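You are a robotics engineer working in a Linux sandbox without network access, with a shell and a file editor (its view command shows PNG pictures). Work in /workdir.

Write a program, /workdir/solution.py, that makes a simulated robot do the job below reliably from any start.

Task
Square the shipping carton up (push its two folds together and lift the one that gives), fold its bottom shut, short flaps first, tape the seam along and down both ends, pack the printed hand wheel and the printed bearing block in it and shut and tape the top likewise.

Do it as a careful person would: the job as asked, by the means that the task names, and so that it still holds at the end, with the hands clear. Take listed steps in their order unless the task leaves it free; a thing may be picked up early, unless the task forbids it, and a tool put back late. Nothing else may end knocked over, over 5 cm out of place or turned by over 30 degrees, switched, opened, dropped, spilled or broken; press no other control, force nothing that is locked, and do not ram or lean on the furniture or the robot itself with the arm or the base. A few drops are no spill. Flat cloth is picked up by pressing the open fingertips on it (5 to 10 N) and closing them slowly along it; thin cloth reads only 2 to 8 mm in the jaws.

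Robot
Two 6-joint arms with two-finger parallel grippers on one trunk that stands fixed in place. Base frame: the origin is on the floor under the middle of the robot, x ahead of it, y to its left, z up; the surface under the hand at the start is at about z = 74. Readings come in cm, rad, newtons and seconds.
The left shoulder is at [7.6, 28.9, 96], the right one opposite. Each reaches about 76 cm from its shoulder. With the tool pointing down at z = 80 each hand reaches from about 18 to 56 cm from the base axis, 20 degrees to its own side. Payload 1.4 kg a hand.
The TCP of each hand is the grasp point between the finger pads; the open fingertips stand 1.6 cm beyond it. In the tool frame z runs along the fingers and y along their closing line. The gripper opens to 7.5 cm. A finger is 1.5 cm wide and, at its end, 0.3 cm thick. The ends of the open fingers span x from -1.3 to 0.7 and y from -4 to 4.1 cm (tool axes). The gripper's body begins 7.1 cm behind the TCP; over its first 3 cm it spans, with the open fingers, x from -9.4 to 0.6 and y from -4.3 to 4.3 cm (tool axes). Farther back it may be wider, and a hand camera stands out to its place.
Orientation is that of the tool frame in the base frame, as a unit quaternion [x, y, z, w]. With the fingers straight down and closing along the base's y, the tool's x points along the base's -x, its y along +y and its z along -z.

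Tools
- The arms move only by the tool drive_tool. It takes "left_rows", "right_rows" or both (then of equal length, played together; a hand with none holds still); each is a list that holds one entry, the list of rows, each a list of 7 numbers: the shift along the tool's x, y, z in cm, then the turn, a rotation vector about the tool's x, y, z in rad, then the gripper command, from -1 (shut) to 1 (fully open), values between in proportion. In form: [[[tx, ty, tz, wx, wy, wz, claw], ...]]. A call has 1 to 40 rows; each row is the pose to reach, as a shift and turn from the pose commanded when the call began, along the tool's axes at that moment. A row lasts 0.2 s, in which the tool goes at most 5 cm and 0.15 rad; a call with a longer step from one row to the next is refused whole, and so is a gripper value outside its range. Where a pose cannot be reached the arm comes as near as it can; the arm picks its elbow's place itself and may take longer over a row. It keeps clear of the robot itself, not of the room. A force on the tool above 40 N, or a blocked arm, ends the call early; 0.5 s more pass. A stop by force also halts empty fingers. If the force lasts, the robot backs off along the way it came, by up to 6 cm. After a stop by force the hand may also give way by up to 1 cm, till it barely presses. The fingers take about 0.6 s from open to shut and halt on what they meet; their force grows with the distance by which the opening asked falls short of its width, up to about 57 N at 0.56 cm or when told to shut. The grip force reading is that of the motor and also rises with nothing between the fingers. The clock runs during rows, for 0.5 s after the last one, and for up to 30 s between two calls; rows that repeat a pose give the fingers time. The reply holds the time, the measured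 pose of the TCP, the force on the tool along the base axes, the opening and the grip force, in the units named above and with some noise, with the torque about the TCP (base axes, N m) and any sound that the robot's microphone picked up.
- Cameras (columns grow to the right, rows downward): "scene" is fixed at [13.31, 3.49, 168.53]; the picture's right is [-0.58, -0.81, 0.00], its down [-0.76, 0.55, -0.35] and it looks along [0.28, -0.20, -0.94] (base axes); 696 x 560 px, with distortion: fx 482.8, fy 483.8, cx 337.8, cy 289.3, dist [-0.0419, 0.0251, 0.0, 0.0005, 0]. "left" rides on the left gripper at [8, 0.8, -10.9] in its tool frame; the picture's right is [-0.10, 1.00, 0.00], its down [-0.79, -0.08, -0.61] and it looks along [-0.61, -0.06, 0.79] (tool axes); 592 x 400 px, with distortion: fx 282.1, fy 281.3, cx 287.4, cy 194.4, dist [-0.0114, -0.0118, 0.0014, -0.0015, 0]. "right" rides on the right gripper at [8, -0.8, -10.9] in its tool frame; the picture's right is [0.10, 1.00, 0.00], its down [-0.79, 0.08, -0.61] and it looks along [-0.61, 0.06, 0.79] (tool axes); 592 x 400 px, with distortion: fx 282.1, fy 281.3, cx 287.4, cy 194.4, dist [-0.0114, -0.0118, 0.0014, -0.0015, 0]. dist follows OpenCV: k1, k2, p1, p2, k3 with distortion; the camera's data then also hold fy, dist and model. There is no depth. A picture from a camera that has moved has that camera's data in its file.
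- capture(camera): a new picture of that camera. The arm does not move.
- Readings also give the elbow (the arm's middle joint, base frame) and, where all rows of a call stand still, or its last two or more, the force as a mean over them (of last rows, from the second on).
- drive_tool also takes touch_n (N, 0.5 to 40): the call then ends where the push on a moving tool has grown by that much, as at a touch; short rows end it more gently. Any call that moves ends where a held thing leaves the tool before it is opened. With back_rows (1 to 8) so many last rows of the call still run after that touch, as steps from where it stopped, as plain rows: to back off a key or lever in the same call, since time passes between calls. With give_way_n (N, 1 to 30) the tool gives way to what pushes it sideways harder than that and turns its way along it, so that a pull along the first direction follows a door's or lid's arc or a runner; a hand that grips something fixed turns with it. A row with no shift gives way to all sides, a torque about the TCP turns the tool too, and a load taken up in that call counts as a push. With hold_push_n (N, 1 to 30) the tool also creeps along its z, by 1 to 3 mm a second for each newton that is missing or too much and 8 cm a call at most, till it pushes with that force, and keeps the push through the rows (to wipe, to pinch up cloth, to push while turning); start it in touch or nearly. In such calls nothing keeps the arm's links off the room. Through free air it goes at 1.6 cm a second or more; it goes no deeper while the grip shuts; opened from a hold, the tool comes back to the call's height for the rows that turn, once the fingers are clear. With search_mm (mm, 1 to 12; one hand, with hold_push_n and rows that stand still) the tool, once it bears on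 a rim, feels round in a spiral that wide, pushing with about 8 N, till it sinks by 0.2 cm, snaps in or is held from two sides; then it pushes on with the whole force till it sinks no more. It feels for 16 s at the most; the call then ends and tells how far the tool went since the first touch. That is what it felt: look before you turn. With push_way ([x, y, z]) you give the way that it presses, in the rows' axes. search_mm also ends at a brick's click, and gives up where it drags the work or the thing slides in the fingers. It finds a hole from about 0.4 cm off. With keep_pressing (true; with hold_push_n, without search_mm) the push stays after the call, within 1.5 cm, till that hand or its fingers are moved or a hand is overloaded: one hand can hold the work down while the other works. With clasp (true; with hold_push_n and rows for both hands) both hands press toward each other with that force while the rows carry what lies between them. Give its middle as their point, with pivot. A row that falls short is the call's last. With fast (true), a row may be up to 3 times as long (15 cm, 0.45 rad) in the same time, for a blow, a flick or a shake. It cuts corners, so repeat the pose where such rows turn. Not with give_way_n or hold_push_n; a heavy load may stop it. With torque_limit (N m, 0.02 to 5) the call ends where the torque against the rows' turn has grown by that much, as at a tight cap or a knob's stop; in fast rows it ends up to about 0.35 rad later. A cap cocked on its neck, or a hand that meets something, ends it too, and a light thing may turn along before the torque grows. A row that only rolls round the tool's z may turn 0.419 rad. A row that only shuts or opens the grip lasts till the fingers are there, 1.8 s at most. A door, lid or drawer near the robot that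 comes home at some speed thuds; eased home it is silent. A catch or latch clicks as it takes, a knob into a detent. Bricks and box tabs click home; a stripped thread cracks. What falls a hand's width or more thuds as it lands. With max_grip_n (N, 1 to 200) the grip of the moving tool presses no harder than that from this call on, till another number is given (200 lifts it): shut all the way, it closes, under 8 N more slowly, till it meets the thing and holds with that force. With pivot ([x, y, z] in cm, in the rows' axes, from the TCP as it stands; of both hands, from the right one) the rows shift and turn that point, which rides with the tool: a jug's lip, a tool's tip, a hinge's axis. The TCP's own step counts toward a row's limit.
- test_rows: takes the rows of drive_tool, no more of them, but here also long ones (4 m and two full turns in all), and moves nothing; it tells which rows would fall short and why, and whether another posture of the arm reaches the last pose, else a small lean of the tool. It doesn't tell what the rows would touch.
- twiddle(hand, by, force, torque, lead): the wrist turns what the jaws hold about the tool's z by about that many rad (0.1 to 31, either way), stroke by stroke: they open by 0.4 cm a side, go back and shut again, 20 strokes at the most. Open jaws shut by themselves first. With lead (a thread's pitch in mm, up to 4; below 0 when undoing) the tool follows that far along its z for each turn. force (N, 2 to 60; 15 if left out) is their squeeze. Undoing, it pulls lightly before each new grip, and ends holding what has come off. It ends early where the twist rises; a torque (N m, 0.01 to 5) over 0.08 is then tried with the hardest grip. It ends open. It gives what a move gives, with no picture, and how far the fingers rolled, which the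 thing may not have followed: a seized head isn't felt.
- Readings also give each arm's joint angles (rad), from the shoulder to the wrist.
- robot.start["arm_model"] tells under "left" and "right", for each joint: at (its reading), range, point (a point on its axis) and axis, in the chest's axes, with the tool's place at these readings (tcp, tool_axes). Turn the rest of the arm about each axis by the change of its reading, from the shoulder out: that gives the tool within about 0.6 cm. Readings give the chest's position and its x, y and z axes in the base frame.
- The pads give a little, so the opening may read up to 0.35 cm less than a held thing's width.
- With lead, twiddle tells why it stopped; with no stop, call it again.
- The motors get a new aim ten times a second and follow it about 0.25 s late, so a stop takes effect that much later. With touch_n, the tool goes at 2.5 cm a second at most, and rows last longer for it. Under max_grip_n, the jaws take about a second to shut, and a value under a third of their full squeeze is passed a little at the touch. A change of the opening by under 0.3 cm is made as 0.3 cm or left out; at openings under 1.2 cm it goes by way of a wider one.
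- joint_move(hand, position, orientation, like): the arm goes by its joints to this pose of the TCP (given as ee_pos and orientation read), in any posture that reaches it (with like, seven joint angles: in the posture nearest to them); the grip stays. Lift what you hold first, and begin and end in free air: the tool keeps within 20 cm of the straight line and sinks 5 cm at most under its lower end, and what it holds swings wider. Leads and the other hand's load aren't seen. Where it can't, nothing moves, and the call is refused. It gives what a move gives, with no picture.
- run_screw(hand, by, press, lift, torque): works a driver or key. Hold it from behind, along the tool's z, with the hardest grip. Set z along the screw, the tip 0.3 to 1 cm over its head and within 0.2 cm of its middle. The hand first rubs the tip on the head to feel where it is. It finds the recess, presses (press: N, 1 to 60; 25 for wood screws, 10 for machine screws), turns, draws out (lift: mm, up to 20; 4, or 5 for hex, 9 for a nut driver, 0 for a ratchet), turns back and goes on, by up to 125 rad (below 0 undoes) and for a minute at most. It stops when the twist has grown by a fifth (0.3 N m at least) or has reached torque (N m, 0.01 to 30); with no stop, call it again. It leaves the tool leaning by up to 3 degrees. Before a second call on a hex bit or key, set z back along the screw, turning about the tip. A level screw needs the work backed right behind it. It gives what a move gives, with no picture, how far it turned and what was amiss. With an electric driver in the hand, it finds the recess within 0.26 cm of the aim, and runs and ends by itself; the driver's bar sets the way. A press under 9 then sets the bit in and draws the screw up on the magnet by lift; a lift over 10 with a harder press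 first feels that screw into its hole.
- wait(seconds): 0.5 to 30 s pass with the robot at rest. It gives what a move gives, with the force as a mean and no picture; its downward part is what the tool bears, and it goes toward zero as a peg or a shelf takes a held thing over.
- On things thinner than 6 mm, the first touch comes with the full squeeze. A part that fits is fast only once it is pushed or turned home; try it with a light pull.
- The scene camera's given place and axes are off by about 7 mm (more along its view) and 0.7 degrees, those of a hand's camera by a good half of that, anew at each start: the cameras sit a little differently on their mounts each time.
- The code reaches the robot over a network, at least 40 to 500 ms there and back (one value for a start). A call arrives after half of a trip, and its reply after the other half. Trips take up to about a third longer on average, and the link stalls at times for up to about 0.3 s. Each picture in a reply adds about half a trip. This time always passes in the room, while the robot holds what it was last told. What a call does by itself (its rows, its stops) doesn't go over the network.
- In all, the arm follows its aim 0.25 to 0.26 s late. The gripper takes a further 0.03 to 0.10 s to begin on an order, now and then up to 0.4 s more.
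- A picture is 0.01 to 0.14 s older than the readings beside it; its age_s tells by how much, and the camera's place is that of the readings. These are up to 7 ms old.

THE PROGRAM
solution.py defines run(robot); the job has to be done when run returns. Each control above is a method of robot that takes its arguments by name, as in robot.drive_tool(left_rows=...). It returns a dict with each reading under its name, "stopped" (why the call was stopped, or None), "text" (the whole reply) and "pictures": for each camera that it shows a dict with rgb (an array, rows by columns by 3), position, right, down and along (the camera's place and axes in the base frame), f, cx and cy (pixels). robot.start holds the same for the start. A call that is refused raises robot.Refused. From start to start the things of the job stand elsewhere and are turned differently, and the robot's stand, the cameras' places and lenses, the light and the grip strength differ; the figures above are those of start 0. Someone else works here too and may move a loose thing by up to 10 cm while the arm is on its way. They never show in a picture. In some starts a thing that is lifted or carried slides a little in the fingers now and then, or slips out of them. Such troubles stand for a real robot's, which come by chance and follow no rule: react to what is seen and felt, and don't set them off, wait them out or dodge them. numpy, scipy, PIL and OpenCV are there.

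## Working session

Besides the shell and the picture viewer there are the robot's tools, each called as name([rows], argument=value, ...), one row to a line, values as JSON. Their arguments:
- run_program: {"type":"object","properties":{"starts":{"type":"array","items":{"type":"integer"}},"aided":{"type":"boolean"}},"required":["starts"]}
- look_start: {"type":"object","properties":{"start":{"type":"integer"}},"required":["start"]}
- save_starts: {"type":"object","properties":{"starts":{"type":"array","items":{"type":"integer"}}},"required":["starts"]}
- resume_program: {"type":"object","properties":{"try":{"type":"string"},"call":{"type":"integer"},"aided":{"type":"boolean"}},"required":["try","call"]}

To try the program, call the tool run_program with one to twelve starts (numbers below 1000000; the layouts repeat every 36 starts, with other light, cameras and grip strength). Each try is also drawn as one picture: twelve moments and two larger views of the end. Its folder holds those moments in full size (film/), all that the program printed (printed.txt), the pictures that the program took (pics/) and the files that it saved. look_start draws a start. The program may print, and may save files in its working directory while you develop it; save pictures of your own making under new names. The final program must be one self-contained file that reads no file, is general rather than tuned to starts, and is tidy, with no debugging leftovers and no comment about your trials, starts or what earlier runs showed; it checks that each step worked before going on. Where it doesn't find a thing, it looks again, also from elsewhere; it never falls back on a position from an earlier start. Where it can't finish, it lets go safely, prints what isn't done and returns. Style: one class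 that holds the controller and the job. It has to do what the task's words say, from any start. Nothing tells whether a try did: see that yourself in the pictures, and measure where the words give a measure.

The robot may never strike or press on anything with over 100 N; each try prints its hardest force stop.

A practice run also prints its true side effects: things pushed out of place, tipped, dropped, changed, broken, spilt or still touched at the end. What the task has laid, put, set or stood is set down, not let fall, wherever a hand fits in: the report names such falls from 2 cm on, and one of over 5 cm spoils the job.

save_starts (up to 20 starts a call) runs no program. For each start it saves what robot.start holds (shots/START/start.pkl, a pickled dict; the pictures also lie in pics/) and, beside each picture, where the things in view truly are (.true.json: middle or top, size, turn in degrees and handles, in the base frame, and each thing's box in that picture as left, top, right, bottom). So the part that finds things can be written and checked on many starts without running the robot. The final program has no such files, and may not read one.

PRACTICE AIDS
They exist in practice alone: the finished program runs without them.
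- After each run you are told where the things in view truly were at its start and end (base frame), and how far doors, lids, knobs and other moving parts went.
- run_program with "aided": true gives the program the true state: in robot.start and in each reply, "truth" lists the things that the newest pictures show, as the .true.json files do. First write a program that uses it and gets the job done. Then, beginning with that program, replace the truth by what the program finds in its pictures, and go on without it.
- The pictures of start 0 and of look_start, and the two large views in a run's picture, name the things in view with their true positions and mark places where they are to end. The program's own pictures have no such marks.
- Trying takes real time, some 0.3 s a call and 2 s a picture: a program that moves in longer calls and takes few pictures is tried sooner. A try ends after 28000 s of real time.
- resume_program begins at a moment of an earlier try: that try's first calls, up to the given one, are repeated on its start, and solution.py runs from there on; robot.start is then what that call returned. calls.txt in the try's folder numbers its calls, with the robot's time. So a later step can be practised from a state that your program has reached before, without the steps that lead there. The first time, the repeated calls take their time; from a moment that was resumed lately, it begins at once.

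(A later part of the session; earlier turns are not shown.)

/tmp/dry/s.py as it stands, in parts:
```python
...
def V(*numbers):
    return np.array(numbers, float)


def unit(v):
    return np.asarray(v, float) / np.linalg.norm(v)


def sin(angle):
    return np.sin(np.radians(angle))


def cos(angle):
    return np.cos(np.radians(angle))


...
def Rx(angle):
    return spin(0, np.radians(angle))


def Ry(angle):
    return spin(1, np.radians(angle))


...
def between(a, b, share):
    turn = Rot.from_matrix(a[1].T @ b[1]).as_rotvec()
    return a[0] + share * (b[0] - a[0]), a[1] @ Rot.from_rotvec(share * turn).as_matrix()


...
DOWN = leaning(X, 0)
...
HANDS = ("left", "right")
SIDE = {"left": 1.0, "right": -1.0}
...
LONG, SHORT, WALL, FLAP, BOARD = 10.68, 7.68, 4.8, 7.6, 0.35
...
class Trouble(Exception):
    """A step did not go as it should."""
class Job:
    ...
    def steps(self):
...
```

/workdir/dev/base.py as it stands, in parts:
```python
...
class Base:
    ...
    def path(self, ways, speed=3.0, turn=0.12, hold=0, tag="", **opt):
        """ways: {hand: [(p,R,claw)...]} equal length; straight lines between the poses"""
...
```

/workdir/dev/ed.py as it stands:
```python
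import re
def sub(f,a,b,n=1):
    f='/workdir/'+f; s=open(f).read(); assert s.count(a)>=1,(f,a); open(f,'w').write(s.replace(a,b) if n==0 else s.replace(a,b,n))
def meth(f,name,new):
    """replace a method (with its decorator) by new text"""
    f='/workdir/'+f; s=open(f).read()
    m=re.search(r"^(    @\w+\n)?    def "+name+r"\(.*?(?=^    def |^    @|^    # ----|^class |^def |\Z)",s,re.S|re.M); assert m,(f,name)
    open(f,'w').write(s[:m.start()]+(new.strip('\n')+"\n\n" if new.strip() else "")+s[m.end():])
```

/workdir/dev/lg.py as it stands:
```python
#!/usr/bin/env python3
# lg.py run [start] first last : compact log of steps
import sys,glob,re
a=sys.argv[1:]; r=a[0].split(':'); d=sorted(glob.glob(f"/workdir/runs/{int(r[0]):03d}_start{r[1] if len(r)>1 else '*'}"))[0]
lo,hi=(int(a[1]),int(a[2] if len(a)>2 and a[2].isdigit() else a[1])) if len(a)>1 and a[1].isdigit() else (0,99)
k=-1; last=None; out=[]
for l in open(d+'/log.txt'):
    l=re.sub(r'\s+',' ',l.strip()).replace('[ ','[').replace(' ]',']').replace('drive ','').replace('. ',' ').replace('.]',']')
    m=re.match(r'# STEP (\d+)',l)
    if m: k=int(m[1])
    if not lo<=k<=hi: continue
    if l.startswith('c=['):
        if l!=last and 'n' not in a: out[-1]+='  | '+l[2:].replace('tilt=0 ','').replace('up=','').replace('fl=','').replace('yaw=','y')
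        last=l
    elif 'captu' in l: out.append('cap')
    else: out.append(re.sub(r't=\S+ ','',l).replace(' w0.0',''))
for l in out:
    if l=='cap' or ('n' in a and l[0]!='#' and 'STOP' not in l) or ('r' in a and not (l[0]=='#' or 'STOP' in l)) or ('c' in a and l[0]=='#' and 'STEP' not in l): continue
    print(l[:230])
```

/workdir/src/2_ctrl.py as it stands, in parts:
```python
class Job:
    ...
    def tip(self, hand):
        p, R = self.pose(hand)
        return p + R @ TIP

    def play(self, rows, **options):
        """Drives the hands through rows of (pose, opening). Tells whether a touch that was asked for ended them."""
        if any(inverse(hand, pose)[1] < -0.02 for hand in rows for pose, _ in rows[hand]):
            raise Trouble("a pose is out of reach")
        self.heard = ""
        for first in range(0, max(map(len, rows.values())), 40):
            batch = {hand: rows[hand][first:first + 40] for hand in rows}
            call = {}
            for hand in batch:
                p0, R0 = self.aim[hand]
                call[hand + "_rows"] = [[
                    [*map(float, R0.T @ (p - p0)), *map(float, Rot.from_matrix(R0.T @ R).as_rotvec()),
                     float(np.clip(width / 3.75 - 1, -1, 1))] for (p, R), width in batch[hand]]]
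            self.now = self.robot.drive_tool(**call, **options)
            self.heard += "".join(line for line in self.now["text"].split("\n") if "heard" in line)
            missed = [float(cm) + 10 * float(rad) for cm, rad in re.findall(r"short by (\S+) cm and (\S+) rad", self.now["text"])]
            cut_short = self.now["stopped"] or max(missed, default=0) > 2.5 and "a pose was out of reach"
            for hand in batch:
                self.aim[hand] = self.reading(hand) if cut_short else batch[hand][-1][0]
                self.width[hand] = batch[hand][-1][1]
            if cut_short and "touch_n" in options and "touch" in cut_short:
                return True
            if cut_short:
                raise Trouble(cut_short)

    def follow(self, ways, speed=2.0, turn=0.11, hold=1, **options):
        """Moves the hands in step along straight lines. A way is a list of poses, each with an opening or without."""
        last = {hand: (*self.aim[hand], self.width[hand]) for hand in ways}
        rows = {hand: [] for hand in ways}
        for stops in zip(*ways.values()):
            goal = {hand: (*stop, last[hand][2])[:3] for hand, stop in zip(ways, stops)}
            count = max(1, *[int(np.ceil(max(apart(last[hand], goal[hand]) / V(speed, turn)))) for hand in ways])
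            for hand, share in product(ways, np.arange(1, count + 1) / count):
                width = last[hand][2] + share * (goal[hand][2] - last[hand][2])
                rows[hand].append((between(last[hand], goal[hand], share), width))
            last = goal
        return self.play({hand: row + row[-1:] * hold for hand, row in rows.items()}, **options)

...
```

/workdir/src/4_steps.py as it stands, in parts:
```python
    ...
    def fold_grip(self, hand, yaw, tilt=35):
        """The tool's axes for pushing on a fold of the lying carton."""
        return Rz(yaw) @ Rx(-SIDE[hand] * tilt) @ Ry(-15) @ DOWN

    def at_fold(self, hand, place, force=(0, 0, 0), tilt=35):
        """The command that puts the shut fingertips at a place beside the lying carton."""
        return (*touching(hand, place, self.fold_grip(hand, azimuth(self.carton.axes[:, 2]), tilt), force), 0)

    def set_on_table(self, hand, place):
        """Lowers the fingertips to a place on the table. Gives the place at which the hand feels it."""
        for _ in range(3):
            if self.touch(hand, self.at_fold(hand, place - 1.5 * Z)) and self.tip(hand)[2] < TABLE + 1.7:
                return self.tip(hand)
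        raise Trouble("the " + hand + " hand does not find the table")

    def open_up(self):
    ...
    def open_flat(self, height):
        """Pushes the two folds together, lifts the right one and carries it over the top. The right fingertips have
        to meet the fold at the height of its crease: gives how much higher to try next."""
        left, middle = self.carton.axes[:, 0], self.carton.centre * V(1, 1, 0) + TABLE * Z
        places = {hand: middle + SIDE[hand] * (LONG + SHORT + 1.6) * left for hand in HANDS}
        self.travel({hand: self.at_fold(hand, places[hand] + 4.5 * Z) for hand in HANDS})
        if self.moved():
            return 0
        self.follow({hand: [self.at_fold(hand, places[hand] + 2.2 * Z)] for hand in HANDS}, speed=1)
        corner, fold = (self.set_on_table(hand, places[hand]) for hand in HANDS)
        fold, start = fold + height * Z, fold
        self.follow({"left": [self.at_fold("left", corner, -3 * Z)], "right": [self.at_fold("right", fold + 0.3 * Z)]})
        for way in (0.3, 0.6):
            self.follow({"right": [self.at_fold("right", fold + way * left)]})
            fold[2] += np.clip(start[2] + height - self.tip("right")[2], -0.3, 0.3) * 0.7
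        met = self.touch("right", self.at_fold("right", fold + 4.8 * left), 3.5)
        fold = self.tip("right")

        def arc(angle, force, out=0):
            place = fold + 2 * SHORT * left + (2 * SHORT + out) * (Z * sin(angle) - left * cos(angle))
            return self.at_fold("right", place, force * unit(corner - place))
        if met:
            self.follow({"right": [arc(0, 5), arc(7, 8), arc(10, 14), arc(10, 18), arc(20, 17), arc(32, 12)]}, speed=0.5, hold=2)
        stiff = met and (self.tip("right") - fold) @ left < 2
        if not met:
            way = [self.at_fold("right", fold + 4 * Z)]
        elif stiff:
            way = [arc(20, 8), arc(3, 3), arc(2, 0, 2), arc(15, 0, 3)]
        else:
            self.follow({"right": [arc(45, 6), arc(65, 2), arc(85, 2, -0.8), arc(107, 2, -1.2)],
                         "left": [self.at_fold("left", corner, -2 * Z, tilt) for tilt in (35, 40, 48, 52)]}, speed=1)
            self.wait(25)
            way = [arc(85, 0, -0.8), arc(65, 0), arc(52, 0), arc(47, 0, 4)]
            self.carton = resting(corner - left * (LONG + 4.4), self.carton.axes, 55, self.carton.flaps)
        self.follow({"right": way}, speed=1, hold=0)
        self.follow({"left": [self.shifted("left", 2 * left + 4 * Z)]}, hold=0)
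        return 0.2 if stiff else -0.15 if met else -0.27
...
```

run_program(starts=[27,5,11,33], aided=true)

```text
start 27: the program ran to its end; ended at 57 s after 31 calls; force stops 0; side effects: none; picture: runs/071_start27/film.png
truly, at the start (base frame, cm): shipping carton middle [43.2, -5.5, 74.2], turned -90.0 degrees; printed hand wheel middle [33.0, 9.2, 75.5], turned 38.0 degrees; shipping carton inside top [39.0, -5.5, 81.8], turned -90.0 degrees; printed bearing block middle [57.3, 16.7, 75.7], turned 49.0 degrees; shipping carton back bottom flap middle [34.6, -20.5, 75.1], turned to 0.0 degrees (shut 90.0, open 0.0); shipping carton front bottom flap middle [34.6, -5.5, 74.2], turned to 0.0 degrees (shut 90.0, open 0.0); shipping carton left bottom flap middle [35.0, -2.5, 74.8], turned to 0.0 degrees (shut 90.0, open 0.0); shipping carton back wall middle [43.2, -20.5, 75.1], turned to 178.0 degrees (shut 90.0, open 0.0); shipping carton left wall middle [43.2, -2.5, 74.8], turned to 2.0 degrees (shut 90.0, open 0.0); shipping carton back top flap middle [51.8, -20.5, 75.1], turned to 0.0 degrees (shut 90.0, open 0.0); shipping carton front top flap middle [51.8, -5.5, 74.2], turned to 0.0 degrees (shut 90.0, open 0.0); shipping carton left top flap middle [51.4, -2.5, 74.8], turned to 0.0 degrees (shut 90.0, open 0.0); red tape gun middle [46.6, -44.1, 76.9], turned 10.0 degrees
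truly, at the end (base frame, cm): shipping carton middle [46.4, 1.8, 74.2], turned -91.0 degrees; printed hand wheel middle [30.3, 16.4, 75.5], turned 9.0 degrees; shipping carton inside top [42.2, 1.9, 81.8], turned -91.0 degrees; printed bearing block middle [56.9, 18.7, 75.7], turned 31.0 degrees; shipping carton left wall middle [46.5, 4.8, 74.8], turned to 2.0 degrees (shut 90.0, open 0.0); shipping carton right wall middle [46.0, -16.2, 74.4], turned to 2.0 degrees (shut 90.0, open 0.0); shipping carton left bottom flap middle [38.3, 5.0, 74.8], turned to 0.0 degrees (shut 90.0, open 0.0); shipping carton right bottom flap middle [37.8, -16.0, 74.4], turned to 0.0 degrees (shut 90.0, open 0.0); shipping carton left top flap middle [54.8, 4.6, 74.8], turned to 0.0 degrees (shut 90.0, open 0.0); shipping carton back wall middle [46.1, -13.2, 75.1], turned to 178.0 degrees (shut 90.0, open 0.0); shipping carton front bottom flap middle [37.8, 2.0, 74.2], turned to 0.0 degrees (shut 90.0, open 0.0); shipping carton back bottom flap middle [37.5, -13.0, 75.1], turned to 0.0 degrees (shut 90.0, open 0.0); shipping carton front top flap middle [55.1, 1.6, 74.2], turned to 0.0 degrees (shut 90.0, open 0.0); shipping carton back top flap middle [54.7, -13.4, 75.1], turned to 0.0 degrees (shut 90.0, open 0.0); red tape gun middle [46.6, -44.1, 76.9], turned 10.0 degrees; carton leaflet middle [76.6, -15.0, 87.3], turned -90.0 degrees
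truly, parts that move: shipping carton back bottom flap turns from 90 (shut) to 0 (open) degrees: 0 at the start, 0 to 0 on the way, 0 at the end; shipping carton front bottom flap turns from 90 (shut) to 0 (open) degrees: 0 at the start, 0 to 0 on the way, 0 at the end; shipping carton left bottom flap turns from 90 (shut) to 0 (open) degrees: 0 at the start, 0 to 0 on the way, 0 at the end; shipping carton back wall turns from 90 (shut) to 0 (open) degrees: 178 at the start, 178 to 178 on the way, 178 at the end; shipping carton left wall turns from 90 (shut) to 0 (open) degrees: 2 at the start, 2 to 2 on the way, 2 at the end; shipping carton back top flap turns from 90 (shut) to 0 (open) degrees: 0 at the start, 0 to 0 on the way, 0 at the end; shipping carton front top flap turns from 90 (shut) to 0 (open) degrees: 0 at the start, 0 to 0 on the way, 0 at the end; shipping carton left top flap turns from 90 (shut) to 0 (open) degrees: 0 at the start, 0 to 0 on the way, 0 at the end
edge 24.5 side 24.25 foot 61.5 gun Thing(centre=array([ 46.6, -44.1,  76.9]), yaw=10.0)
st 42,-7,-25 44,-1,-13 [30] drive t=56.9 l16 [46.3 15.2 76.6] F[ 1.4 -0.4 -1.7] w0.0  STOP stopped in row 5 (left hand): the force on the tool changed by as much as was asked; the commanded pose now lies on the 
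        c=[46.3 -5.8 74.7] up=+b yaw=-1 tilt=0 sh=2 fl=0 0 - 0|0 0 - 0
FAIL 3 open call 30: Trouble("stopped in row 5 (left hand): the force on the tool changed by as much as was asked; the commanded pose now lies on the row's line, as far along as the tool got") @ open_up:731 > open_flat:747 > <genexpr>:747 > set_on_table:724 > touch:319 > follow:315 > play:1328 > play:302

start 5: the program ran to its end; ended at 64 s after 34 calls; force stops 0; side effects: none; picture: runs/071_start5/film.png
truly, at the start (base frame, cm): shipping carton middle [43.2, -20.5, 74.2], turned -90.0 degrees; printed hand wheel middle [30.4, 1.7, 75.5], turned -97.0 degrees; shipping carton inside top [39.0, -20.5, 81.8], turned -90.0 degrees; printed bearing block middle [53.9, -5.1, 75.7], turned -125.0 degrees; shipping carton back bottom flap middle [34.6, -35.5, 75.1], turned to 0.0 degrees (shut 90.0, open 0.0); shipping carton back wall middle [43.2, -35.5, 75.1], turned to 178.0 degrees (shut 90.0, open 0.0); shipping carton front bottom flap middle [34.6, -20.5, 74.2], turned to 0.0 degrees (shut 90.0, open 0.0); shipping carton left bottom flap middle [35.0, -17.5, 74.8], turned to 0.0 degrees (shut 90.0, open 0.0); shipping carton left wall middle [43.2, -17.5, 74.8], turned to 2.0 degrees (shut 90.0, open 0.0); shipping carton back top flap middle [51.8, -35.5, 75.1], turned to 0.0 degrees (shut 90.0, open 0.0); shipping carton front top flap middle [51.8, -20.5, 74.2], turned to 0.0 degrees (shut 90.0, open 0.0); shipping carton left top flap middle [51.4, -17.5, 74.8], turned to 0.0 degrees (shut 90.0, open 0.0); red tape gun middle [46.6, -59.1, 76.9], turned 10.0 degrees
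truly, at the end (base frame, cm): printed hand wheel middle [29.9, 4.0, 75.5], turned -143.0 degrees; shipping carton inside top [41.6, -12.8, 81.8], turned -91.0 degrees; printed bearing block middle [54.4, 5.5, 75.7], turned 147.0 degrees; shipping carton right wall middle [45.6, -30.8, 74.4], turned to 2.0 degrees (shut 90.0, open 0.0); shipping carton left wall middle [45.9, -9.8, 74.8], turned to 2.0 degrees (shut 90.0, open 0.0); shipping carton back wall middle [45.6, -27.8, 75.1], turned to 178.0 degrees (shut 90.0, open 0.0); shipping carton right bottom flap middle [37.3, -30.7, 74.4], turned to 0.0 degrees (shut 90.0, open 0.0); shipping carton left bottom flap middle [37.6, -9.7, 74.8], turned to 0.0 degrees (shut 90.0, open 0.0); shipping carton left top flap middle [54.1, -9.9, 74.8], turned to 0.0 degrees (shut 90.0, open 0.0); shipping carton back bottom flap middle [37.0, -27.7, 75.1], turned to 0.0 degrees (shut 90.0, open 0.0); shipping carton back top flap middle [54.2, -27.9, 75.1], turned to 0.0 degrees (shut 90.0, open 0.0); shipping carton front bottom flap middle [37.2, -12.7, 74.2], turned to 0.1 degrees (shut 90.0, open 0.0); shipping carton front top flap middle [54.5, -12.9, 74.2], turned to 0.0 degrees (shut 90.0, open 0.0); red tape gun middle [46.6, -59.1, 76.9], turned 10.0 degrees; carton leaflet middle [76.6, -30.0, 87.3], turned -90.0 degrees; stepper driver middle [45.2, -79.5, 75.1], turned -98.0 degrees
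truly, parts that move: shipping carton back bottom flap turns from 90 (shut) to 0 (open) degrees: 0 at the start, 0 to 0 on the way, 0 at the end; shipping carton back wall turns from 90 (shut) to 0 (open) degrees: 178 at the start, 178 to 178 on the way, 178 at the end; shipping carton front bottom flap turns from 90 (shut) to 0 (open) degrees: 0 at the start, 0 to 0.1 on the way, 0.1 at the end; shipping carton left bottom flap turns from 90 (shut) to 0 (open) degrees: 0 at the start, 0 to 0 on the way, 0 at the end; shipping carton left wall turns from 90 (shut) to 0 (open) degrees: 2 at the start, 2 to 2 on the way, 2 at the end; shipping carton back top flap turns from 90 (shut) to 0 (open) degrees: 0 at the start, 0 to 0 on the way, 0 at the end; shipping carton front top flap turns from 90 (shut) to 0 (open) degrees: 0 at the start, 0 to 0 on the way, 0 at the end; shipping carton left top flap turns from 90 (shut) to 0 (open) degrees: 0 at the start, 0 to 0 on the way, 0 at the end
edge 23.75 side 11.0 foot 60.8 gun Thing(centre=array([ 46.6, -59.1,  76.9]), yaw=10.0)
st 42,-7,-25 44,-5,-16 MOVED block slide [-5.6  5.7  0. ]
[33] drive t=63.7 l16 [45.6  0.4 76.8] F[ 1.5 -1.2 -1.5] w0.0  STOP stopped in row 4 (left hand): the force on the tool changed by as much as was asked; the commanded pose now lies on the 
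        c=[ 45.7 -20.4  74.7] up=+b yaw=-1 tilt=0 sh=2 fl=0 0 - 0|0 0 - 0
FAIL 3 open call 33: Trouble("stopped in row 4 (left hand): the force on the tool changed by as much as was asked; the commanded pose now lies on the row's line, as far along as the tool got") @ open_up:731 > open_flat:747 > <genexpr>:747 > set_on_table:724 > touch:319 > follow:315 > play:1328 > play:302

start 11: the program ran to its end; ended at 41 s after 22 calls; force stops 0; side effects: none; picture: runs/071_start11/film.png
truly, at the start (base frame, cm): shipping carton middle [48.9, -16.6, 74.2], turned -58.0 degrees; printed hand wheel middle [44.5, 3.3, 75.5], turned -166.0 degrees; shipping carton inside top [45.4, -18.8, 81.8], turned -58.0 degrees; printed bearing block middle [67.0, 3.2, 75.7], turned -149.0 degrees; shipping carton left bottom flap middle [40.3, -18.4, 74.8], turned to 0.0 degrees (shut 90.0, open 0.0); shipping carton front bottom flap middle [41.6, -21.2, 74.2], turned to 0.0 degrees (shut 90.0, open 0.0); shipping carton left wall middle [47.3, -14.0, 74.8], turned to 2.0 degrees (shut 90.0, open 0.0); shipping carton back bottom flap middle [49.6, -33.8, 75.1], turned to 0.0 degrees (shut 90.0, open 0.0); shipping carton left top flap middle [54.3, -9.6, 74.8], turned to 0.0 degrees (shut 90.0, open 0.0); shipping carton back wall middle [56.9, -29.2, 75.1], turned to 178.0 degrees (shut 90.0, open 0.0); shipping carton front top flap middle [56.2, -12.0, 74.2], turned to 0.0 degrees (shut 90.0, open 0.0); shipping carton back top flap middle [64.2, -24.6, 75.1], turned to 0.0 degrees (shut 90.0, open 0.0)
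truly, at the end (base frame, cm): shipping carton middle [47.1, -13.2, 74.2], turned -89.0 degrees; printed hand wheel middle [55.6, 7.0, 75.5], turned 169.0 degrees; shipping carton inside top [42.9, -13.2, 81.8], turned -89.0 degrees; printed bearing block middle [67.0, 3.2, 75.7], turned -149.0 degrees; shipping carton left wall middle [47.0, -10.2, 74.8], turned to 2.0 degrees (shut 90.0, open 0.0); shipping carton right wall middle [47.4, -31.2, 74.4], turned to 2.0 degrees (shut 90.0, open 0.0); shipping carton left bottom flap middle [38.8, -10.3, 74.8], turned to 0.0 degrees (shut 90.0, open 0.0); shipping carton right bottom flap middle [39.2, -31.3, 74.4], turned to -0.0 degrees (shut 90.0, open 0.0); shipping carton back wall middle [47.4, -28.2, 75.1], turned to 178.0 degrees (shut 90.0, open 0.0); shipping carton left top flap middle [55.3, -10.0, 74.8], turned to 0.0 degrees (shut 90.0, open 0.0); shipping carton back bottom flap middle [38.7, -28.3, 75.1], turned to 0.4 degrees (shut 90.0, open 0.0); shipping carton front bottom flap middle [38.5, -13.3, 74.2], turned to 0.0 degrees (shut 90.0, open 0.0); shipping carton back top flap middle [56.0, -28.0, 75.1], turned to 0.0 degrees (shut 90.0, open 0.0); shipping carton front top flap middle [55.7, -13.0, 74.2], turned to 0.0 degrees (shut 90.0, open 0.0); red tape gun middle [58.9, -56.9, 76.9], turned 31.0 degrees; stepper driver middle [55.2, -79.5, 75.1], turned -98.0 degrees
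truly, parts that move: shipping carton left bottom flap turns from 90 (shut) to 0 (open) degrees: 0 at the start, 0 to 0 on the way, 0 at the end; shipping carton front bottom flap turns from 90 (shut) to 0 (open) degrees: 0 at the start, 0 to 0 on the way, 0 at the end; shipping carton left wall turns from 90 (shut) to 0 (open) degrees: 2 at the start, 2 to 2 on the way, 2 at the end; shipping carton back bottom flap turns from 90 (shut) to 0 (open) degrees: 0 at the start, 0 to 0.4 on the way, 0.4 at the end; shipping carton left top flap turns from 90 (shut) to 0 (open) degrees: 0 at the start, 0 to 0 on the way, 0 at the end; shipping carton back wall turns from 90 (shut) to 0 (open) degrees: 178 at the start, 178 to 178 on the way, 178 at the end; shipping carton front top flap turns from 90 (shut) to 0 (open) degrees: 0 at the start, 0 to 0 on the way, 0 at the end; shipping carton back top flap turns from 90 (shut) to 0 (open) degrees: 0 at the start, 0 to 0 on the way, 0 at the end
edge 34.0 side 10.25 foot 71.0 gun Thing(centre=array([ 58.9, -56.9,  76.9]), yaw=31.0)
st 46,-3,-22 47,-1,-19 [21] drive t=40.6 l16 [46.4  0.1 77.2] F[ 1.8  0.3 -1.1] w0.0  STOP stopped in row 3 (left hand): the force on the tool changed by as much as was asked; the commanded pose now lies on the 
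        c=[ 47.2 -20.7  74.7] up=+b yaw=1 tilt=0 sh=2 fl=0 0 - 0|0 0 - 0
FAIL 3 open call 21: Trouble("stopped in row 3 (left hand): the force on the tool changed by as much as was asked; the commanded pose now lies on the row's line, as far along as the tool got") @ open_up:731 > open_flat:747 > <genexpr>:747 > set_on_table:724 > touch:319 > follow:315 > play:1328 > play:302

start 33: the program ran to its end; ended at 39 s after 22 calls; force stops 0; side effects: none; picture: runs/071_start33/film.png
truly, at the start (base frame, cm): shipping carton middle [35.1, 2.4, 74.2], turned -77.0 degrees; printed hand wheel middle [36.1, 21.6, 75.5], turned 172.0 degrees; shipping carton inside top [31.0, 1.4, 81.8], turned -77.0 degrees; printed bearing block middle [46.0, 24.4, 75.7], turned 140.0 degrees; shipping carton front bottom flap middle [26.7, 0.4, 74.2], turned to 0.0 degrees (shut 90.0, open 0.0); shipping carton left bottom flap middle [26.4, 3.4, 74.8], turned to 0.0 degrees (shut 90.0, open 0.0); shipping carton back bottom flap middle [30.1, -14.2, 75.1], turned to 0.0 degrees (shut 90.0, open 0.0); shipping carton left wall middle [34.5, 5.3, 74.8], turned to 2.0 degrees (shut 90.0, open 0.0); shipping carton back wall middle [38.5, -12.2, 75.1], turned to 178.0 degrees (shut 90.0, open 0.0); shipping carton left top flap middle [42.5, 7.2, 74.8], turned to 0.0 degrees (shut 90.0, open 0.0); shipping carton front top flap middle [43.5, 4.3, 74.2], turned to 0.0 degrees (shut 90.0, open 0.0); shipping carton back top flap middle [46.9, -10.3, 75.1], turned to 0.0 degrees (shut 90.0, open 0.0); carton leaflet middle [65.8, 1.4, 87.3], turned -100.0 degrees; red tape gun middle [38.7, -41.5, 76.9], turned 9.0 degrees
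truly, at the end (base frame, cm): shipping carton middle [42.1, 4.0, 74.2], turned -92.0 degrees; printed hand wheel middle [36.1, 21.6, 75.5], turned 172.0 degrees; shipping carton inside top [37.9, 4.1, 81.8], turned -92.0 degrees; printed bearing block middle [50.2, 24.5, 75.7], turned 175.0 degrees; shipping carton left wall middle [42.2, 7.0, 74.8], turned to 2.0 degrees (shut 90.0, open 0.0); shipping carton right wall middle [41.6, -14.0, 74.4], turned to 2.0 degrees (shut 90.0, open 0.0); shipping carton left bottom flap middle [34.0, 7.2, 74.8], turned to 0.0 degrees (shut 90.0, open 0.0); shipping carton right bottom flap middle [33.4, -13.8, 74.4], turned to -0.0 degrees (shut 90.0, open 0.0); shipping carton left top flap middle [50.5, 6.8, 74.8], turned to 0.0 degrees (shut 90.0, open 0.0); shipping carton back wall middle [41.7, -11.0, 75.1], turned to 178.0 degrees (shut 90.0, open 0.0); shipping carton front bottom flap middle [33.5, 4.2, 74.2], turned to 0.2 degrees (shut 90.0, open 0.0); shipping carton back bottom flap middle [33.1, -10.7, 75.1], turned to 0.0 degrees (shut 90.0, open 0.0); red tape gun middle [38.7, -41.5, 76.9], turned 9.0 degrees; shipping carton front top flap middle [50.8, 3.7, 74.2], turned to 0.0 degrees (shut 90.0, open 0.0); shipping carton back top flap middle [50.3, -11.2, 75.1], turned to -0.9 degrees (shut 90.0, open 0.0); carton leaflet middle [66.5, 1.6, 87.3], turned -99.0 degrees
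truly, parts that move: shipping carton front bottom flap turns from 90 (shut) to 0 (open) degrees: 0 at the start, 0 to 0.2 on the way, 0.2 at the end; shipping carton left bottom flap turns from 90 (shut) to 0 (open) degrees: 0 at the start, 0 to 0 on the way, 0 at the end; shipping carton back bottom flap turns from 90 (shut) to 0 (open) degrees: 0 at the start, 0 to 0 on the way, 0 at the end; shipping carton left wall turns from 90 (shut) to 0 (open) degrees: 2 at the start, 2 to 2 on the way, 2 at the end; shipping carton back wall turns from 90 (shut) to 0 (open) degrees: 178 at the start, 178 to 178 on the way, 178 at the end; shipping carton left top flap turns from 90 (shut) to 0 (open) degrees: 0 at the start, 0 to 0 on the way, 0 at the end; shipping carton front top flap turns from 90 (shut) to 0 (open) degrees: 0 at the start, 0 to 0 on the way, 0 at the end; shipping carton back top flap turns from 90 (shut) to 0 (open) degrees: 0 at the start, -0.9 to 0 on the way, -0.9 at the end
edge 19.7 side 30.0 foot 56.7 gun Thing(centre=array([ 38.7, -41.5,  76.9]), yaw=9.0)
st 42,-7,-25 39,-11,-25 [21] drive t=39.2 l16 [42.1 17.4 77. ] F[ 1.8  0.8 -0.7] w0.0  STOP stopped in row 3 (left hand): the force on the tool changed by as much as was asked; the commanded pose now lies on the 
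        c=[41.9 -3.6 74.7] up=+b yaw=-2 tilt=0 sh=2 fl=0 0 - 0|0 0 - -1
FAIL 3 open call 21: Trouble("stopped in row 3 (left hand): the force on the tool changed by as much as was asked; the commanded pose now lies on the row's line, as far along as the tool got") @ open_up:731 > open_flat:747 > <genexpr>:747 > set_on_table:724 > touch:319 > follow:315 > play:1328 > play:302
```

```bash
cd /workdir && python3 - <<'E'
import sys; sys.path.insert(0,'dev')
from ed import *
F='src/2_ctrl.py'
sub(F,'''            if cut_short and "touch_n" in options and "touch" in cut_short:
                return True
''','')
sub(F,' Tells whether a touch that was asked for ended them.','')
sub(F,"        return self.play({hand: row + row[-1:] * hold","        self.play({hand: row + row[-1:] * hold")
meth(F,'touch','''
    def touch(self, hand, goal, lead=1.0):
        """Moves a hand toward a goal in short steps. Tells whether it met something after the lead, in which the
        joints' friction builds up."""
        start = self.aim[hand]
        way, length = unit(goal[0] - start[0]), np.linalg.norm(goal[0] - start[0])
        free = None
        for gone in np.arange(lead, length + 0.2, 0.35):
            self.follow({hand: [between(start, goal, gone / length)]}, speed=0.5, hold=2)
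            push = -V(*self.now[hand + "_wrist_force"]) @ way
            free = min(push, 4) if free is None else free
            if push > max(free, 0) + 3.2:
                return True
        return False
''')
F='src/4_steps.py'
meth(F,'set_on_table','''
    def set_on_table(self, hand, place):
        """Lowers the fingertips to a place on the table. Gives the place at which the hand feels it."""
        if not self.touch(hand, self.at_fold(hand, place - 1.5 * Z), 2.8):
            raise Trouble("the " + hand + " hand does not find the table")
        return self.tip(hand)
''')
sub(F,'''        self.follow({hand: [self.at_fold(hand, places[hand] + 2.2 * Z)] for hand in HANDS}, speed=1)
''','')
sub(F,'''fold + 4.8 * left), 3.5)''','''fold + 4.8 * left), 0.7)''')
E
python3 dev/build.py
```

```text
(no output)
```

run_program(starts=[27], aided=true)

```text
start 27: the program ran to its end; ended at 136 s after 85 calls; force stops 0; side effects: post carton is still touched; picture: runs/072_start27/film.png
truly, at the start (base frame, cm): shipping carton middle [43.2, -5.5, 74.2], turned -90.0 degrees; printed hand wheel middle [33.0, 9.2, 75.5], turned 38.0 degrees; shipping carton inside top [39.0, -5.5, 81.8], turned -90.0 degrees; printed bearing block middle [57.3, 16.7, 75.7], turned 49.0 degrees; shipping carton back bottom flap middle [34.6, -20.5, 75.1], turned to 0.0 degrees (shut 90.0, open 0.0); shipping carton front bottom flap middle [34.6, -5.5, 74.2], turned to 0.0 degrees (shut 90.0, open 0.0); shipping carton left bottom flap middle [35.0, -2.5, 74.8], turned to 0.0 degrees (shut 90.0, open 0.0); shipping carton back wall middle [43.2, -20.5, 75.1], turned to 178.0 degrees (shut 90.0, open 0.0); shipping carton left wall middle [43.2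, -2.5, 74.8], turned to 2.0 degrees (shut 90.0, open 0.0); shipping carton back top flap middle [51.8, -20.5, 75.1], turned to 0.0 degrees (shut 90.0, open 0.0); shipping carton front top flap middle [51.8, -5.5, 74.2], turned to 0.0 degrees (shut 90.0, open 0.0); shipping carton left top flap middle [51.4, -2.5, 74.8], turned to 0.0 degrees (shut 90.0, open 0.0); red tape gun middle [46.6, -44.1, 76.9], turned 10.0 degrees
truly, at the end (base frame, cm): shipping carton middle [48.1, 7.4, 74.2], turned -89.0 degrees; printed hand wheel middle [30.4, 16.3, 75.5], turned 11.0 degrees; shipping carton inside top [43.8, 7.3, 81.8], turned -89.0 degrees; printed bearing block middle [57.2, 20.2, 75.7], turned 12.0 degrees; shipping carton left wall middle [48.0, 10.4, 74.8], turned to 2.0 degrees (shut 90.0, open 0.0); shipping carton left bottom flap middle [39.8, 10.3, 74.8], turned to -0.1 degrees (shut 90.0, open 0.0); shipping carton left top flap middle [56.3, 10.5, 74.8], turned to 0.2 degrees (shut 90.0, open 0.0); shipping carton front bottom flap middle [39.4, 7.3, 74.2], turned to 0.3 degrees (shut 90.0, open 0.0); shipping carton back wall middle [48.2, -7.6, 75.1], turned to 178.0 degrees (shut 90.0, open 0.0); shipping carton front top flap middle [56.7, 7.5, 74.2], turned to 0.2 degrees (shut 90.0, open 0.0); shipping carton back bottom flap middle [39.6, -7.7, 75.1], turned to -0.5 degrees (shut 90.0, open 0.0); shipping carton back top flap middle [56.9, -7.5, 75.1], turned to 0.1 degrees (shut 90.0, open 0.0); carton leaflet middle [76.6, -15.0, 87.3], turned -90.0 degrees; red tape gun middle [46.6, -44.1, 76.9], turned 10.0 degrees
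truly, parts that move: shipping carton back bottom flap turns from 90 (shut) to 0 (open) degrees: 0 at the start, -0.5 to 0.1 on the way, -0.5 at the end; shipping carton front bottom flap turns from 90 (shut) to 0 (open) degrees: 0 at the start, 0 to 0.3 on the way, 0.3 at the end; shipping carton left bottom flap turns from 90 (shut) to 0 (open) degrees: 0 at the start, -0.1 to 0 on the way, -0.1 at the end; shipping carton back wall turns from 90 (shut) to 0 (open) degrees: 178 at the start, 178 to 178 on the way, 178 at the end; shipping carton left wall turns from 90 (shut) to 0 (open) degrees: 2 at the start, 2 to 2 on the way, 2 at the end; shipping carton back top flap turns from 90 (shut) to 0 (open) degrees: 0 at the start, 0 to 0.1 on the way, 0.1 at the end; shipping carton front top flap turns from 90 (shut) to 0 (open) degrees: 0 at the start, 0 to 0.2 on the way, 0.2 at the end; shipping carton left top flap turns from 90 (shut) to 0 (open) degrees: 0 at the start, 0 to 0.2 on the way, 0.2 at the end
edge 24.5 side 24.25 foot 61.5 gun Thing(centre=array([ 46.6, -44.1,  76.9]), yaw=10.0)
st 42,-7,-25 44,-1,-13 [84] drive t=136.3 l20 [47.1 19.3 76.1] F[-1.6  5.1  5.8] w0.0 r20 [ 47.8 -15.4  87.5] F[ 2.8  0.9 -0.3] w0.0  STOP stopped in row 16 (right hand): the arm was blocked; the commanded pose is now the measured one
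        c=[48.1 -0.2 74.7] up=+b yaw=1 tilt=0 sh=2 fl=-0 0 - -0|0 0 - 0
FAIL 3 open call 84: Trouble('stopped in row 16 (right hand): the arm was blocked; the commanded pose is now the measured one') @ open_up:738 > open_flat:773 > follow:313 > play:1334 > play:300
```

```bash
cd /workdir && python3 dev/lg.py 72 3 3 c | sed 's/ sh=2 .*//'
```

```text
# STEP 3 open
[27] l8 [46.1 14.9 79.9] F[0.6 0.3 1.5] r8 [45.4 -26.8 79.7] F[-2.3 0.7 0.3]  | [46.2 -6 74.7] +b y-1
[29] l8 [46.2 14.9 77.1] F[-1 0.2 1.6]
[30] l3 [46.2 14.8 76.8] F[-2.3 -0.4 1.1]
[31] l3 [46.2 14.9 76.4] F[-0.2 -0.1 0.1]
[32] l3 [46.2 14.9 76.2] F[-0.7 -0.3 0.7]
[33] l3 [46.2 14.8 76] F[-3.1 2.5 6.7]
[34] r8 [45.4 -26.9 77] F[-1.3 0 1.6]
[35] r3 [45.5 -26.8 76.6] F[-0.3 -0.1 1.5]
[36] r3 [45.4 -26.9 76.2] F[0.2 0 1.5]
[37] r3 [45.4 -26.9 75.8] F[-1.2 0.8 1.5]
[38] r3 [45.5 -26.9 75.6] F[-0.4 0.7 1.2]
[39] r3 [45.4 -26.7 75.4] F[-1.7 -0.1 5]
[40] l2 [46.2 14.8 76] F[0.2 1.4 2.3] r2 [45.3 -26.7 76.4] F[2.2 -1 -1.8]
[41] r2 [45.4 -26.3 76.2] F[0 -1.4 1.1]
[42] r2 [45.3 -26.1 76.1] F[0.9 -1 0.5]
[43] r4 [45.2 -25.4 75.9] F[1.3 -0.7 -0.8]
[44] r3 [45.3 -25.1 75.9] F[-0.2 -0.1 -0.7]
[45] r3 [45.3 -24.7 75.9] F[2 -1.8 -0.7]  | [46.2 -5.8 74.7] +b y-1
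[46] r3 [45.4 -24.3 75.9] F[2.1 -1 -0.1]  | [46.2 -5.5 74.7] +b y-1
[47] r3 [45.4 -24 75.9] F[0.8 -1.2 -1.2]  | [46.2 -5.1 74.7] +b y-1
[48] r3 [45.4 -23.6 75.8] F[3.1 -1 -1.3]  | [46.3 -4.8 74.7] +b y-1
[49] r3 [45.3 -23.3 75.8] F[2.8 0.5 -1.4]  | [46.3 -4.6 74.7] +b y-1
[50] r3 [45.4 -23.1 75.8] F[2.2 -2.5 -0.5]  | [46.3 -4.4 74.7] +b y-1
[51] r3 [45.4 -23 75.7] F[1.7 -3.9 0]  | [46.3 -4.4 74.7] +b y-1 sh=3 0 0 - 0|0 0 - 0
[52] r3 [45.4 -22.9 75.6] F[-0.8 -6.1 1.9]  | [46.3 -4.4 74.7] +b y-1 tilt=1
[53] r28 [45.4 -20.7 83.6] F[-0.7 -16.7 1.9]  | [46.4 -2.8 78.7] +b y-2 tilt=12
[54] r18 [45.4 -25.4 80.1] F[0.1 0.9 -1.8]  | [46.3 -3.4 74.7] +b y-2
[55] l3 [45.9 17.2 79.4] F[3.7 -0.4 -2.3]
[57] l2 [46.5 17.4 79.9] F[-1.3 0.4 0.9] r2 [45.2 -24.2 79.7] F[2.3 -1.1 -0.4]
[59] l8 [46.5 17.4 77.1] F[-1.2 0 0.6]
[60] l3 [46.5 17.4 76.8] F[0.6 -1 1.2]
[61] l3 [46.5 17.3 76.4] F[0 -0.4 1.1]
[62] l3 [46.5 17.4 76.1] F[0 0.7 -0.1]
[63] l3 [46.5 17.2 76] F[-3.4 2.2 7.2]
[64] r8 [45.2 -24.1 77.1] F[0.2 -0.6 0.7]
[65] r3 [45.2 -24.1 76.7] F[0.4 0.6 1.4]
[66] r3 [45.2 -24.1 76.4] F[-0.5 0.2 1]
[67] r3 [45.2 -24.2 76] F[0.1 0.3 0.7]
[68] r3 [45.2 -24.2 75.7] F[-0.6 0.7 1.4]
[69] r3 [45.2 -24.2 75.5] F[-2.5 -0.7 3.9]
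[70] r3 [45.2 -24.1 75.4] F[-3.1 -3.2 10.2]
[71] l2 [46.5 17.2 76.1] F[2.2 0.9 2.4] r2 [45.1 -23.9 76.5] F[-2.1 -0.5 -0.9]
[72] r2 [45.2 -23.7 76.3] F[0.3 -0.5 1.6]
[73] r2 [45.3 -23.3 76.2] F[0.8 0.2 0.7]
[74] r4 [45.2 -22.6 76.2] F[1.8 0.1 -1.4]
[75] r3 [45.2 -22.2 76.2] F[1.7 -1.1 0.2]
[76] r3 [45.2 -22 76.1] F[1.8 -1.2 -0.9]  | [46.3 -3.2 74.7] +b y-2
[77] r3 [45.2 -21.6 76.2] F[2.4 -0.9 -1.8]  | [46.3 -2.9 74.7] +b y-2
[78] r3 [45.3 -21.3 76.2] F[0.8 -0.8 -2.3]  | [46.3 -2.6 74.7] +b y-2
[79] r3 [45.2 -21 76.2] F[2.4 -1 -1.4]  | [46.3 -2.3 74.7] +b y-3
[80] r3 [45.2 -20.7 76.2] F[1.9 -0.8 -1]  | [46.4 -2 74.7] +b y-3
[81] r3 [45.3 -20.6 76.1] F[0.9 -3.1 -0.3]  | [46.4 -2 74.7] +b y-3 sh=3 0 0 - 0|0 -0 - 0
[82] r3 [45.4 -20.5 76] F[1.4 -4.5 0]
[83] r28 [45.2 -17.9 84.2] F[-0.6 -13.8 2.6]  | [46.5 -0.2 78.9] +b y-3 tilt=14
[84] l20 [47.1 19.3 76.1] F[-1.6 5.1 5.8] r20 [47.8 -15.4 87.5] F[2.8 0.9 -0.3] STOP stopped in row 16 (right hand): the arm was blocked; the commanded pose is now the measured one  | [48.1 -0.2 74.7] +b y1
```

```bash
cd /workdir && python3 - <<'E'
import sys; sys.path.insert(0,'dev')
from ed import *
F='src/4_steps.py'
sub(F,"Rx(-SIDE[hand] * tilt) @ Ry(-15) @ DOWN",'Rx(-SIDE[hand] * tilt) @ Ry(-15 * (hand == "right")) @ DOWN')
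sub(F,'''        fold = self.tip("right")

        def arc(angle, force, out=0):
            place = fold + 2 * SHORT * left + (2 * SHORT + out) * (Z * sin(angle) - left * cos(angle))
            return self.at_fold("right", place, force * unit(corner - place))
        if met:
            self.follow({"right": [arc(0, 5), arc(7, 8), arc(10, 14), arc(10, 18), arc(20, 17), arc(32, 12)]}, speed=0.5, hold=2)
        stiff = met and (self.tip("right") - fold) @ left < 2
''','''        fold, span = self.tip("right"), np.linalg.norm(self.tip("left") - self.tip("right"))

        def arc(angle, force, out=0):
            place = fold + 2 * SHORT * left + (2 * SHORT + out) * (Z * sin(angle) - left * cos(angle))
            return self.at_fold("right", place, force * unit(corner - place))
        if met:
            stops = ((0, 5), (7, 8), (10, 14), (10, 19), (20, 17), (34, 12))
            self.follow({"right": [arc(*stop) for stop in stops],
                         "left": [self.at_fold("left", corner, -3 * Z - 0.6 * force * left) for _, force in stops]}, speed=0.5, hold=2)
        stiff = met and np.linalg.norm(self.tip("left") - self.tip("right")) > span - 1.6
''')
sub(F,'''        if not met:
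            way = [self.at_fold("right", fold + 4 * Z)]
        elif stiff:
''','''        if not met:
            way = [self.at_fold("right", fold + 4 * Z)]
        elif stiff:
            self.follow({"right": [arc(20, 8)], "left": [self.at_fold("left", corner, -2 * Z)]}, speed=1, hold=0)
''')
sub(F,"way = [arc(20, 8), arc(3, 3), arc(2, 0, 2), arc(15, 0, 3)]","way = [arc(3, 3), arc(2, 0, 2), arc(15, 0, 3)]")
sub(F,"        for way in (0.3, 0.6):\n","        for way in (0.3, 0.6, 0.9):\n")
sub(F,"fold + 4.8 * left), 0.7)","fold + 4.8 * left), 0.35)")
E
python3 dev/dry2.py 11 22 24 20 33 2 | cut -c1-200 | sed 's/DONE 22.*real [0-9]*/ok/; s/st [0-9,-]* [0-9,-]*//';  python3 dev/build.py run=72 first=3
```

```text
11 2w(44,3)>(56,7)r2 13b(67,3)>(46,5)r3  ok 
22 2b(64,9)>(57,12)r5 13b(57,12)>(46,6)r3  ok 
24 2b(68,-1)>(60,10)r3 13b(60,10)>(43,9)r3  ok 
20 2w(49,-10)>(28,5)r1 2b(36,4)>(62,3)r-0 13b(62,3)>(48,4)r3  ok 
33 2b(46,24)>(49,24)r3 2w(36,22)>(34,22)r3 13b(49,24)>(39,12)r14  ok 20tape:rleaf=-0.40
2 2b(36,21)>(32,28)r3  ok 14pack w:lleaf=-0.42
resume 072_start27 call 26
```

resume_program(try="072_start27", call=26, aided=true)

```text
start 27: the program ran to its end; ended at 984 s after 384 calls; force stops 1, the hardest at 40 N; side effects: post carton back top is still touched; post carton front top is still touched; picture: runs/073_start27/film.png
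truly, at the start (base frame, cm): shipping carton middle [43.2, -5.5, 74.2], turned -90.0 degrees; printed hand wheel middle [33.0, 9.2, 75.5], turned 38.0 degrees; shipping carton inside top [39.0, -5.5, 81.8], turned -90.0 degrees; printed bearing block middle [57.3, 16.7, 75.7], turned 49.0 degrees; shipping carton back bottom flap middle [34.6, -20.5, 75.1], turned to 0.0 degrees (shut 90.0, open 0.0); shipping carton front bottom flap middle [34.6, -5.5, 74.2], turned to 0.0 degrees (shut 90.0, open 0.0); shipping carton left bottom flap middle [35.0, -2.5, 74.8], turned to 0.0 degrees (shut 90.0, open 0.0); shipping carton back wall middle [43.2, -20.5, 75.1], turned to 178.0 degrees (shut 90.0, open 0.0); shipping carton left wall middle [43.2, -2.5, 74.8], turned to 2.0 degrees (shut 90.0, open 0.0); shipping carton back top flap middle [51.8, -20.5, 75.1], turned to 0.0 degrees (shut 90.0, open 0.0); shipping carton front top flap middle [51.8, -5.5, 74.2], turned to 0.0 degrees (shut 90.0, open 0.0); shipping carton left top flap middle [51.4, -2.5, 74.8], turned to 0.0 degrees (shut 90.0, open 0.0); red tape gun middle [46.6, -44.1, 76.9], turned 10.0 degrees
truly, at the end (base frame, cm): shipping carton middle [45.9, 4.2, 79.0], turned -16.0 degrees; printed hand wheel middle [38.7, -4.8, 76.2], turned 173.0 degrees; shipping carton left top flap middle [37.3, -1.2, 83.3], turned to 92.4 degrees (shut 90.0, open 0.0); shipping carton front top flap middle [44.8, 0.6, 84.4], turned to 81.1 degrees (shut 90.0, open 0.0); shipping carton back top flap middle [42.8, -6.9, 84.1], turned to 86.2 degrees (shut 90.0, open 0.0); shipping carton left wall middle [33.6, -0.2, 79.0], turned to 89.0 degrees (shut 90.0, open 0.0); shipping carton back wall middle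 [41.8, -10.6, 79.0], turned to 91.0 degrees (shut 90.0, open 0.0); shipping carton right top flap middle [50.4, -5.2, 83.1], turned to 94.0 degrees (shut 90.0, open 0.0); shipping carton back bottom flap middle [42.8, -6.9, 74.2], turned to 90.1 degrees (shut 90.0, open 0.0); shipping carton right wall middle [54.1, -6.2, 79.0], turned to 89.0 degrees (shut 90.0, open 0.0); red tape gun middle [70.5, -30.3, 77.2], turned 107.0 degrees; carton leaflet middle [82.0, -16.2, 87.3], turned -80.0 degrees
truly, parts that move: shipping carton back bottom flap turns from 90 (shut) to 0 (open) degrees: 0 at the start, -7 to 90.4 on the way, 90.1 at the end; shipping carton front bottom flap turns from 90 (shut) to 0 (open) degrees: 0 at the start, -3.9 to 90.6 on the way, 90.2 at the end; shipping carton left bottom flap turns from 90 (shut) to 0 (open) degrees: 0 at the start, 0 to 149.5 on the way, 90 at the end; shipping carton back wall turns from 90 (shut) to 0 (open) degrees: 178 at the start, 48.4 to 178 on the way, 91 at the end; shipping carton left wall turns from 90 (shut) to 0 (open) degrees: 2 at the start, 2 to 131.6 on the way, 89 at the end; shipping carton back top flap turns from 90 (shut) to 0 (open) degrees: 0 at the start, -5.2 to 90.5 on the way, 86.2 at the end; shipping carton front top flap turns from 90 (shut) to 0 (open) degrees: 0 at the start, -0.3 to 90.4 on the way, 81.1 at the end; shipping carton left top flap turns from 90 (shut) to 0 (open) degrees: 0 at the start, -8.5 to 156.7 on the way, 92.4 at the end
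MOVED carton stand up [-0.4 -0.7 -1.6]
[409] drive t=984.1 r13 [ 52.7 -17.3 116.3] F[-0.4  0.4 -1.3] w0.0 heard: thud STOP stopped in row 11 (left hand): the force on the tool passed its limit at 40 N (the readings are from after the stop); th
        c=[43.8 -3.2 79. ] up=+t yaw=164 tilt=0 sh=89 fl=- - - 90|92 81 94 86
FAIL 20 tape call 409: Trouble('stopped in row 11 (left hand): the force on the tool passed its limit at 40 N (the readings are from after the stop); the commanded pose is now the measured one') @ tape:1157 > feel_for_carton:1196 > travel:1340 > travel:425 > play:1337 > play:300
```

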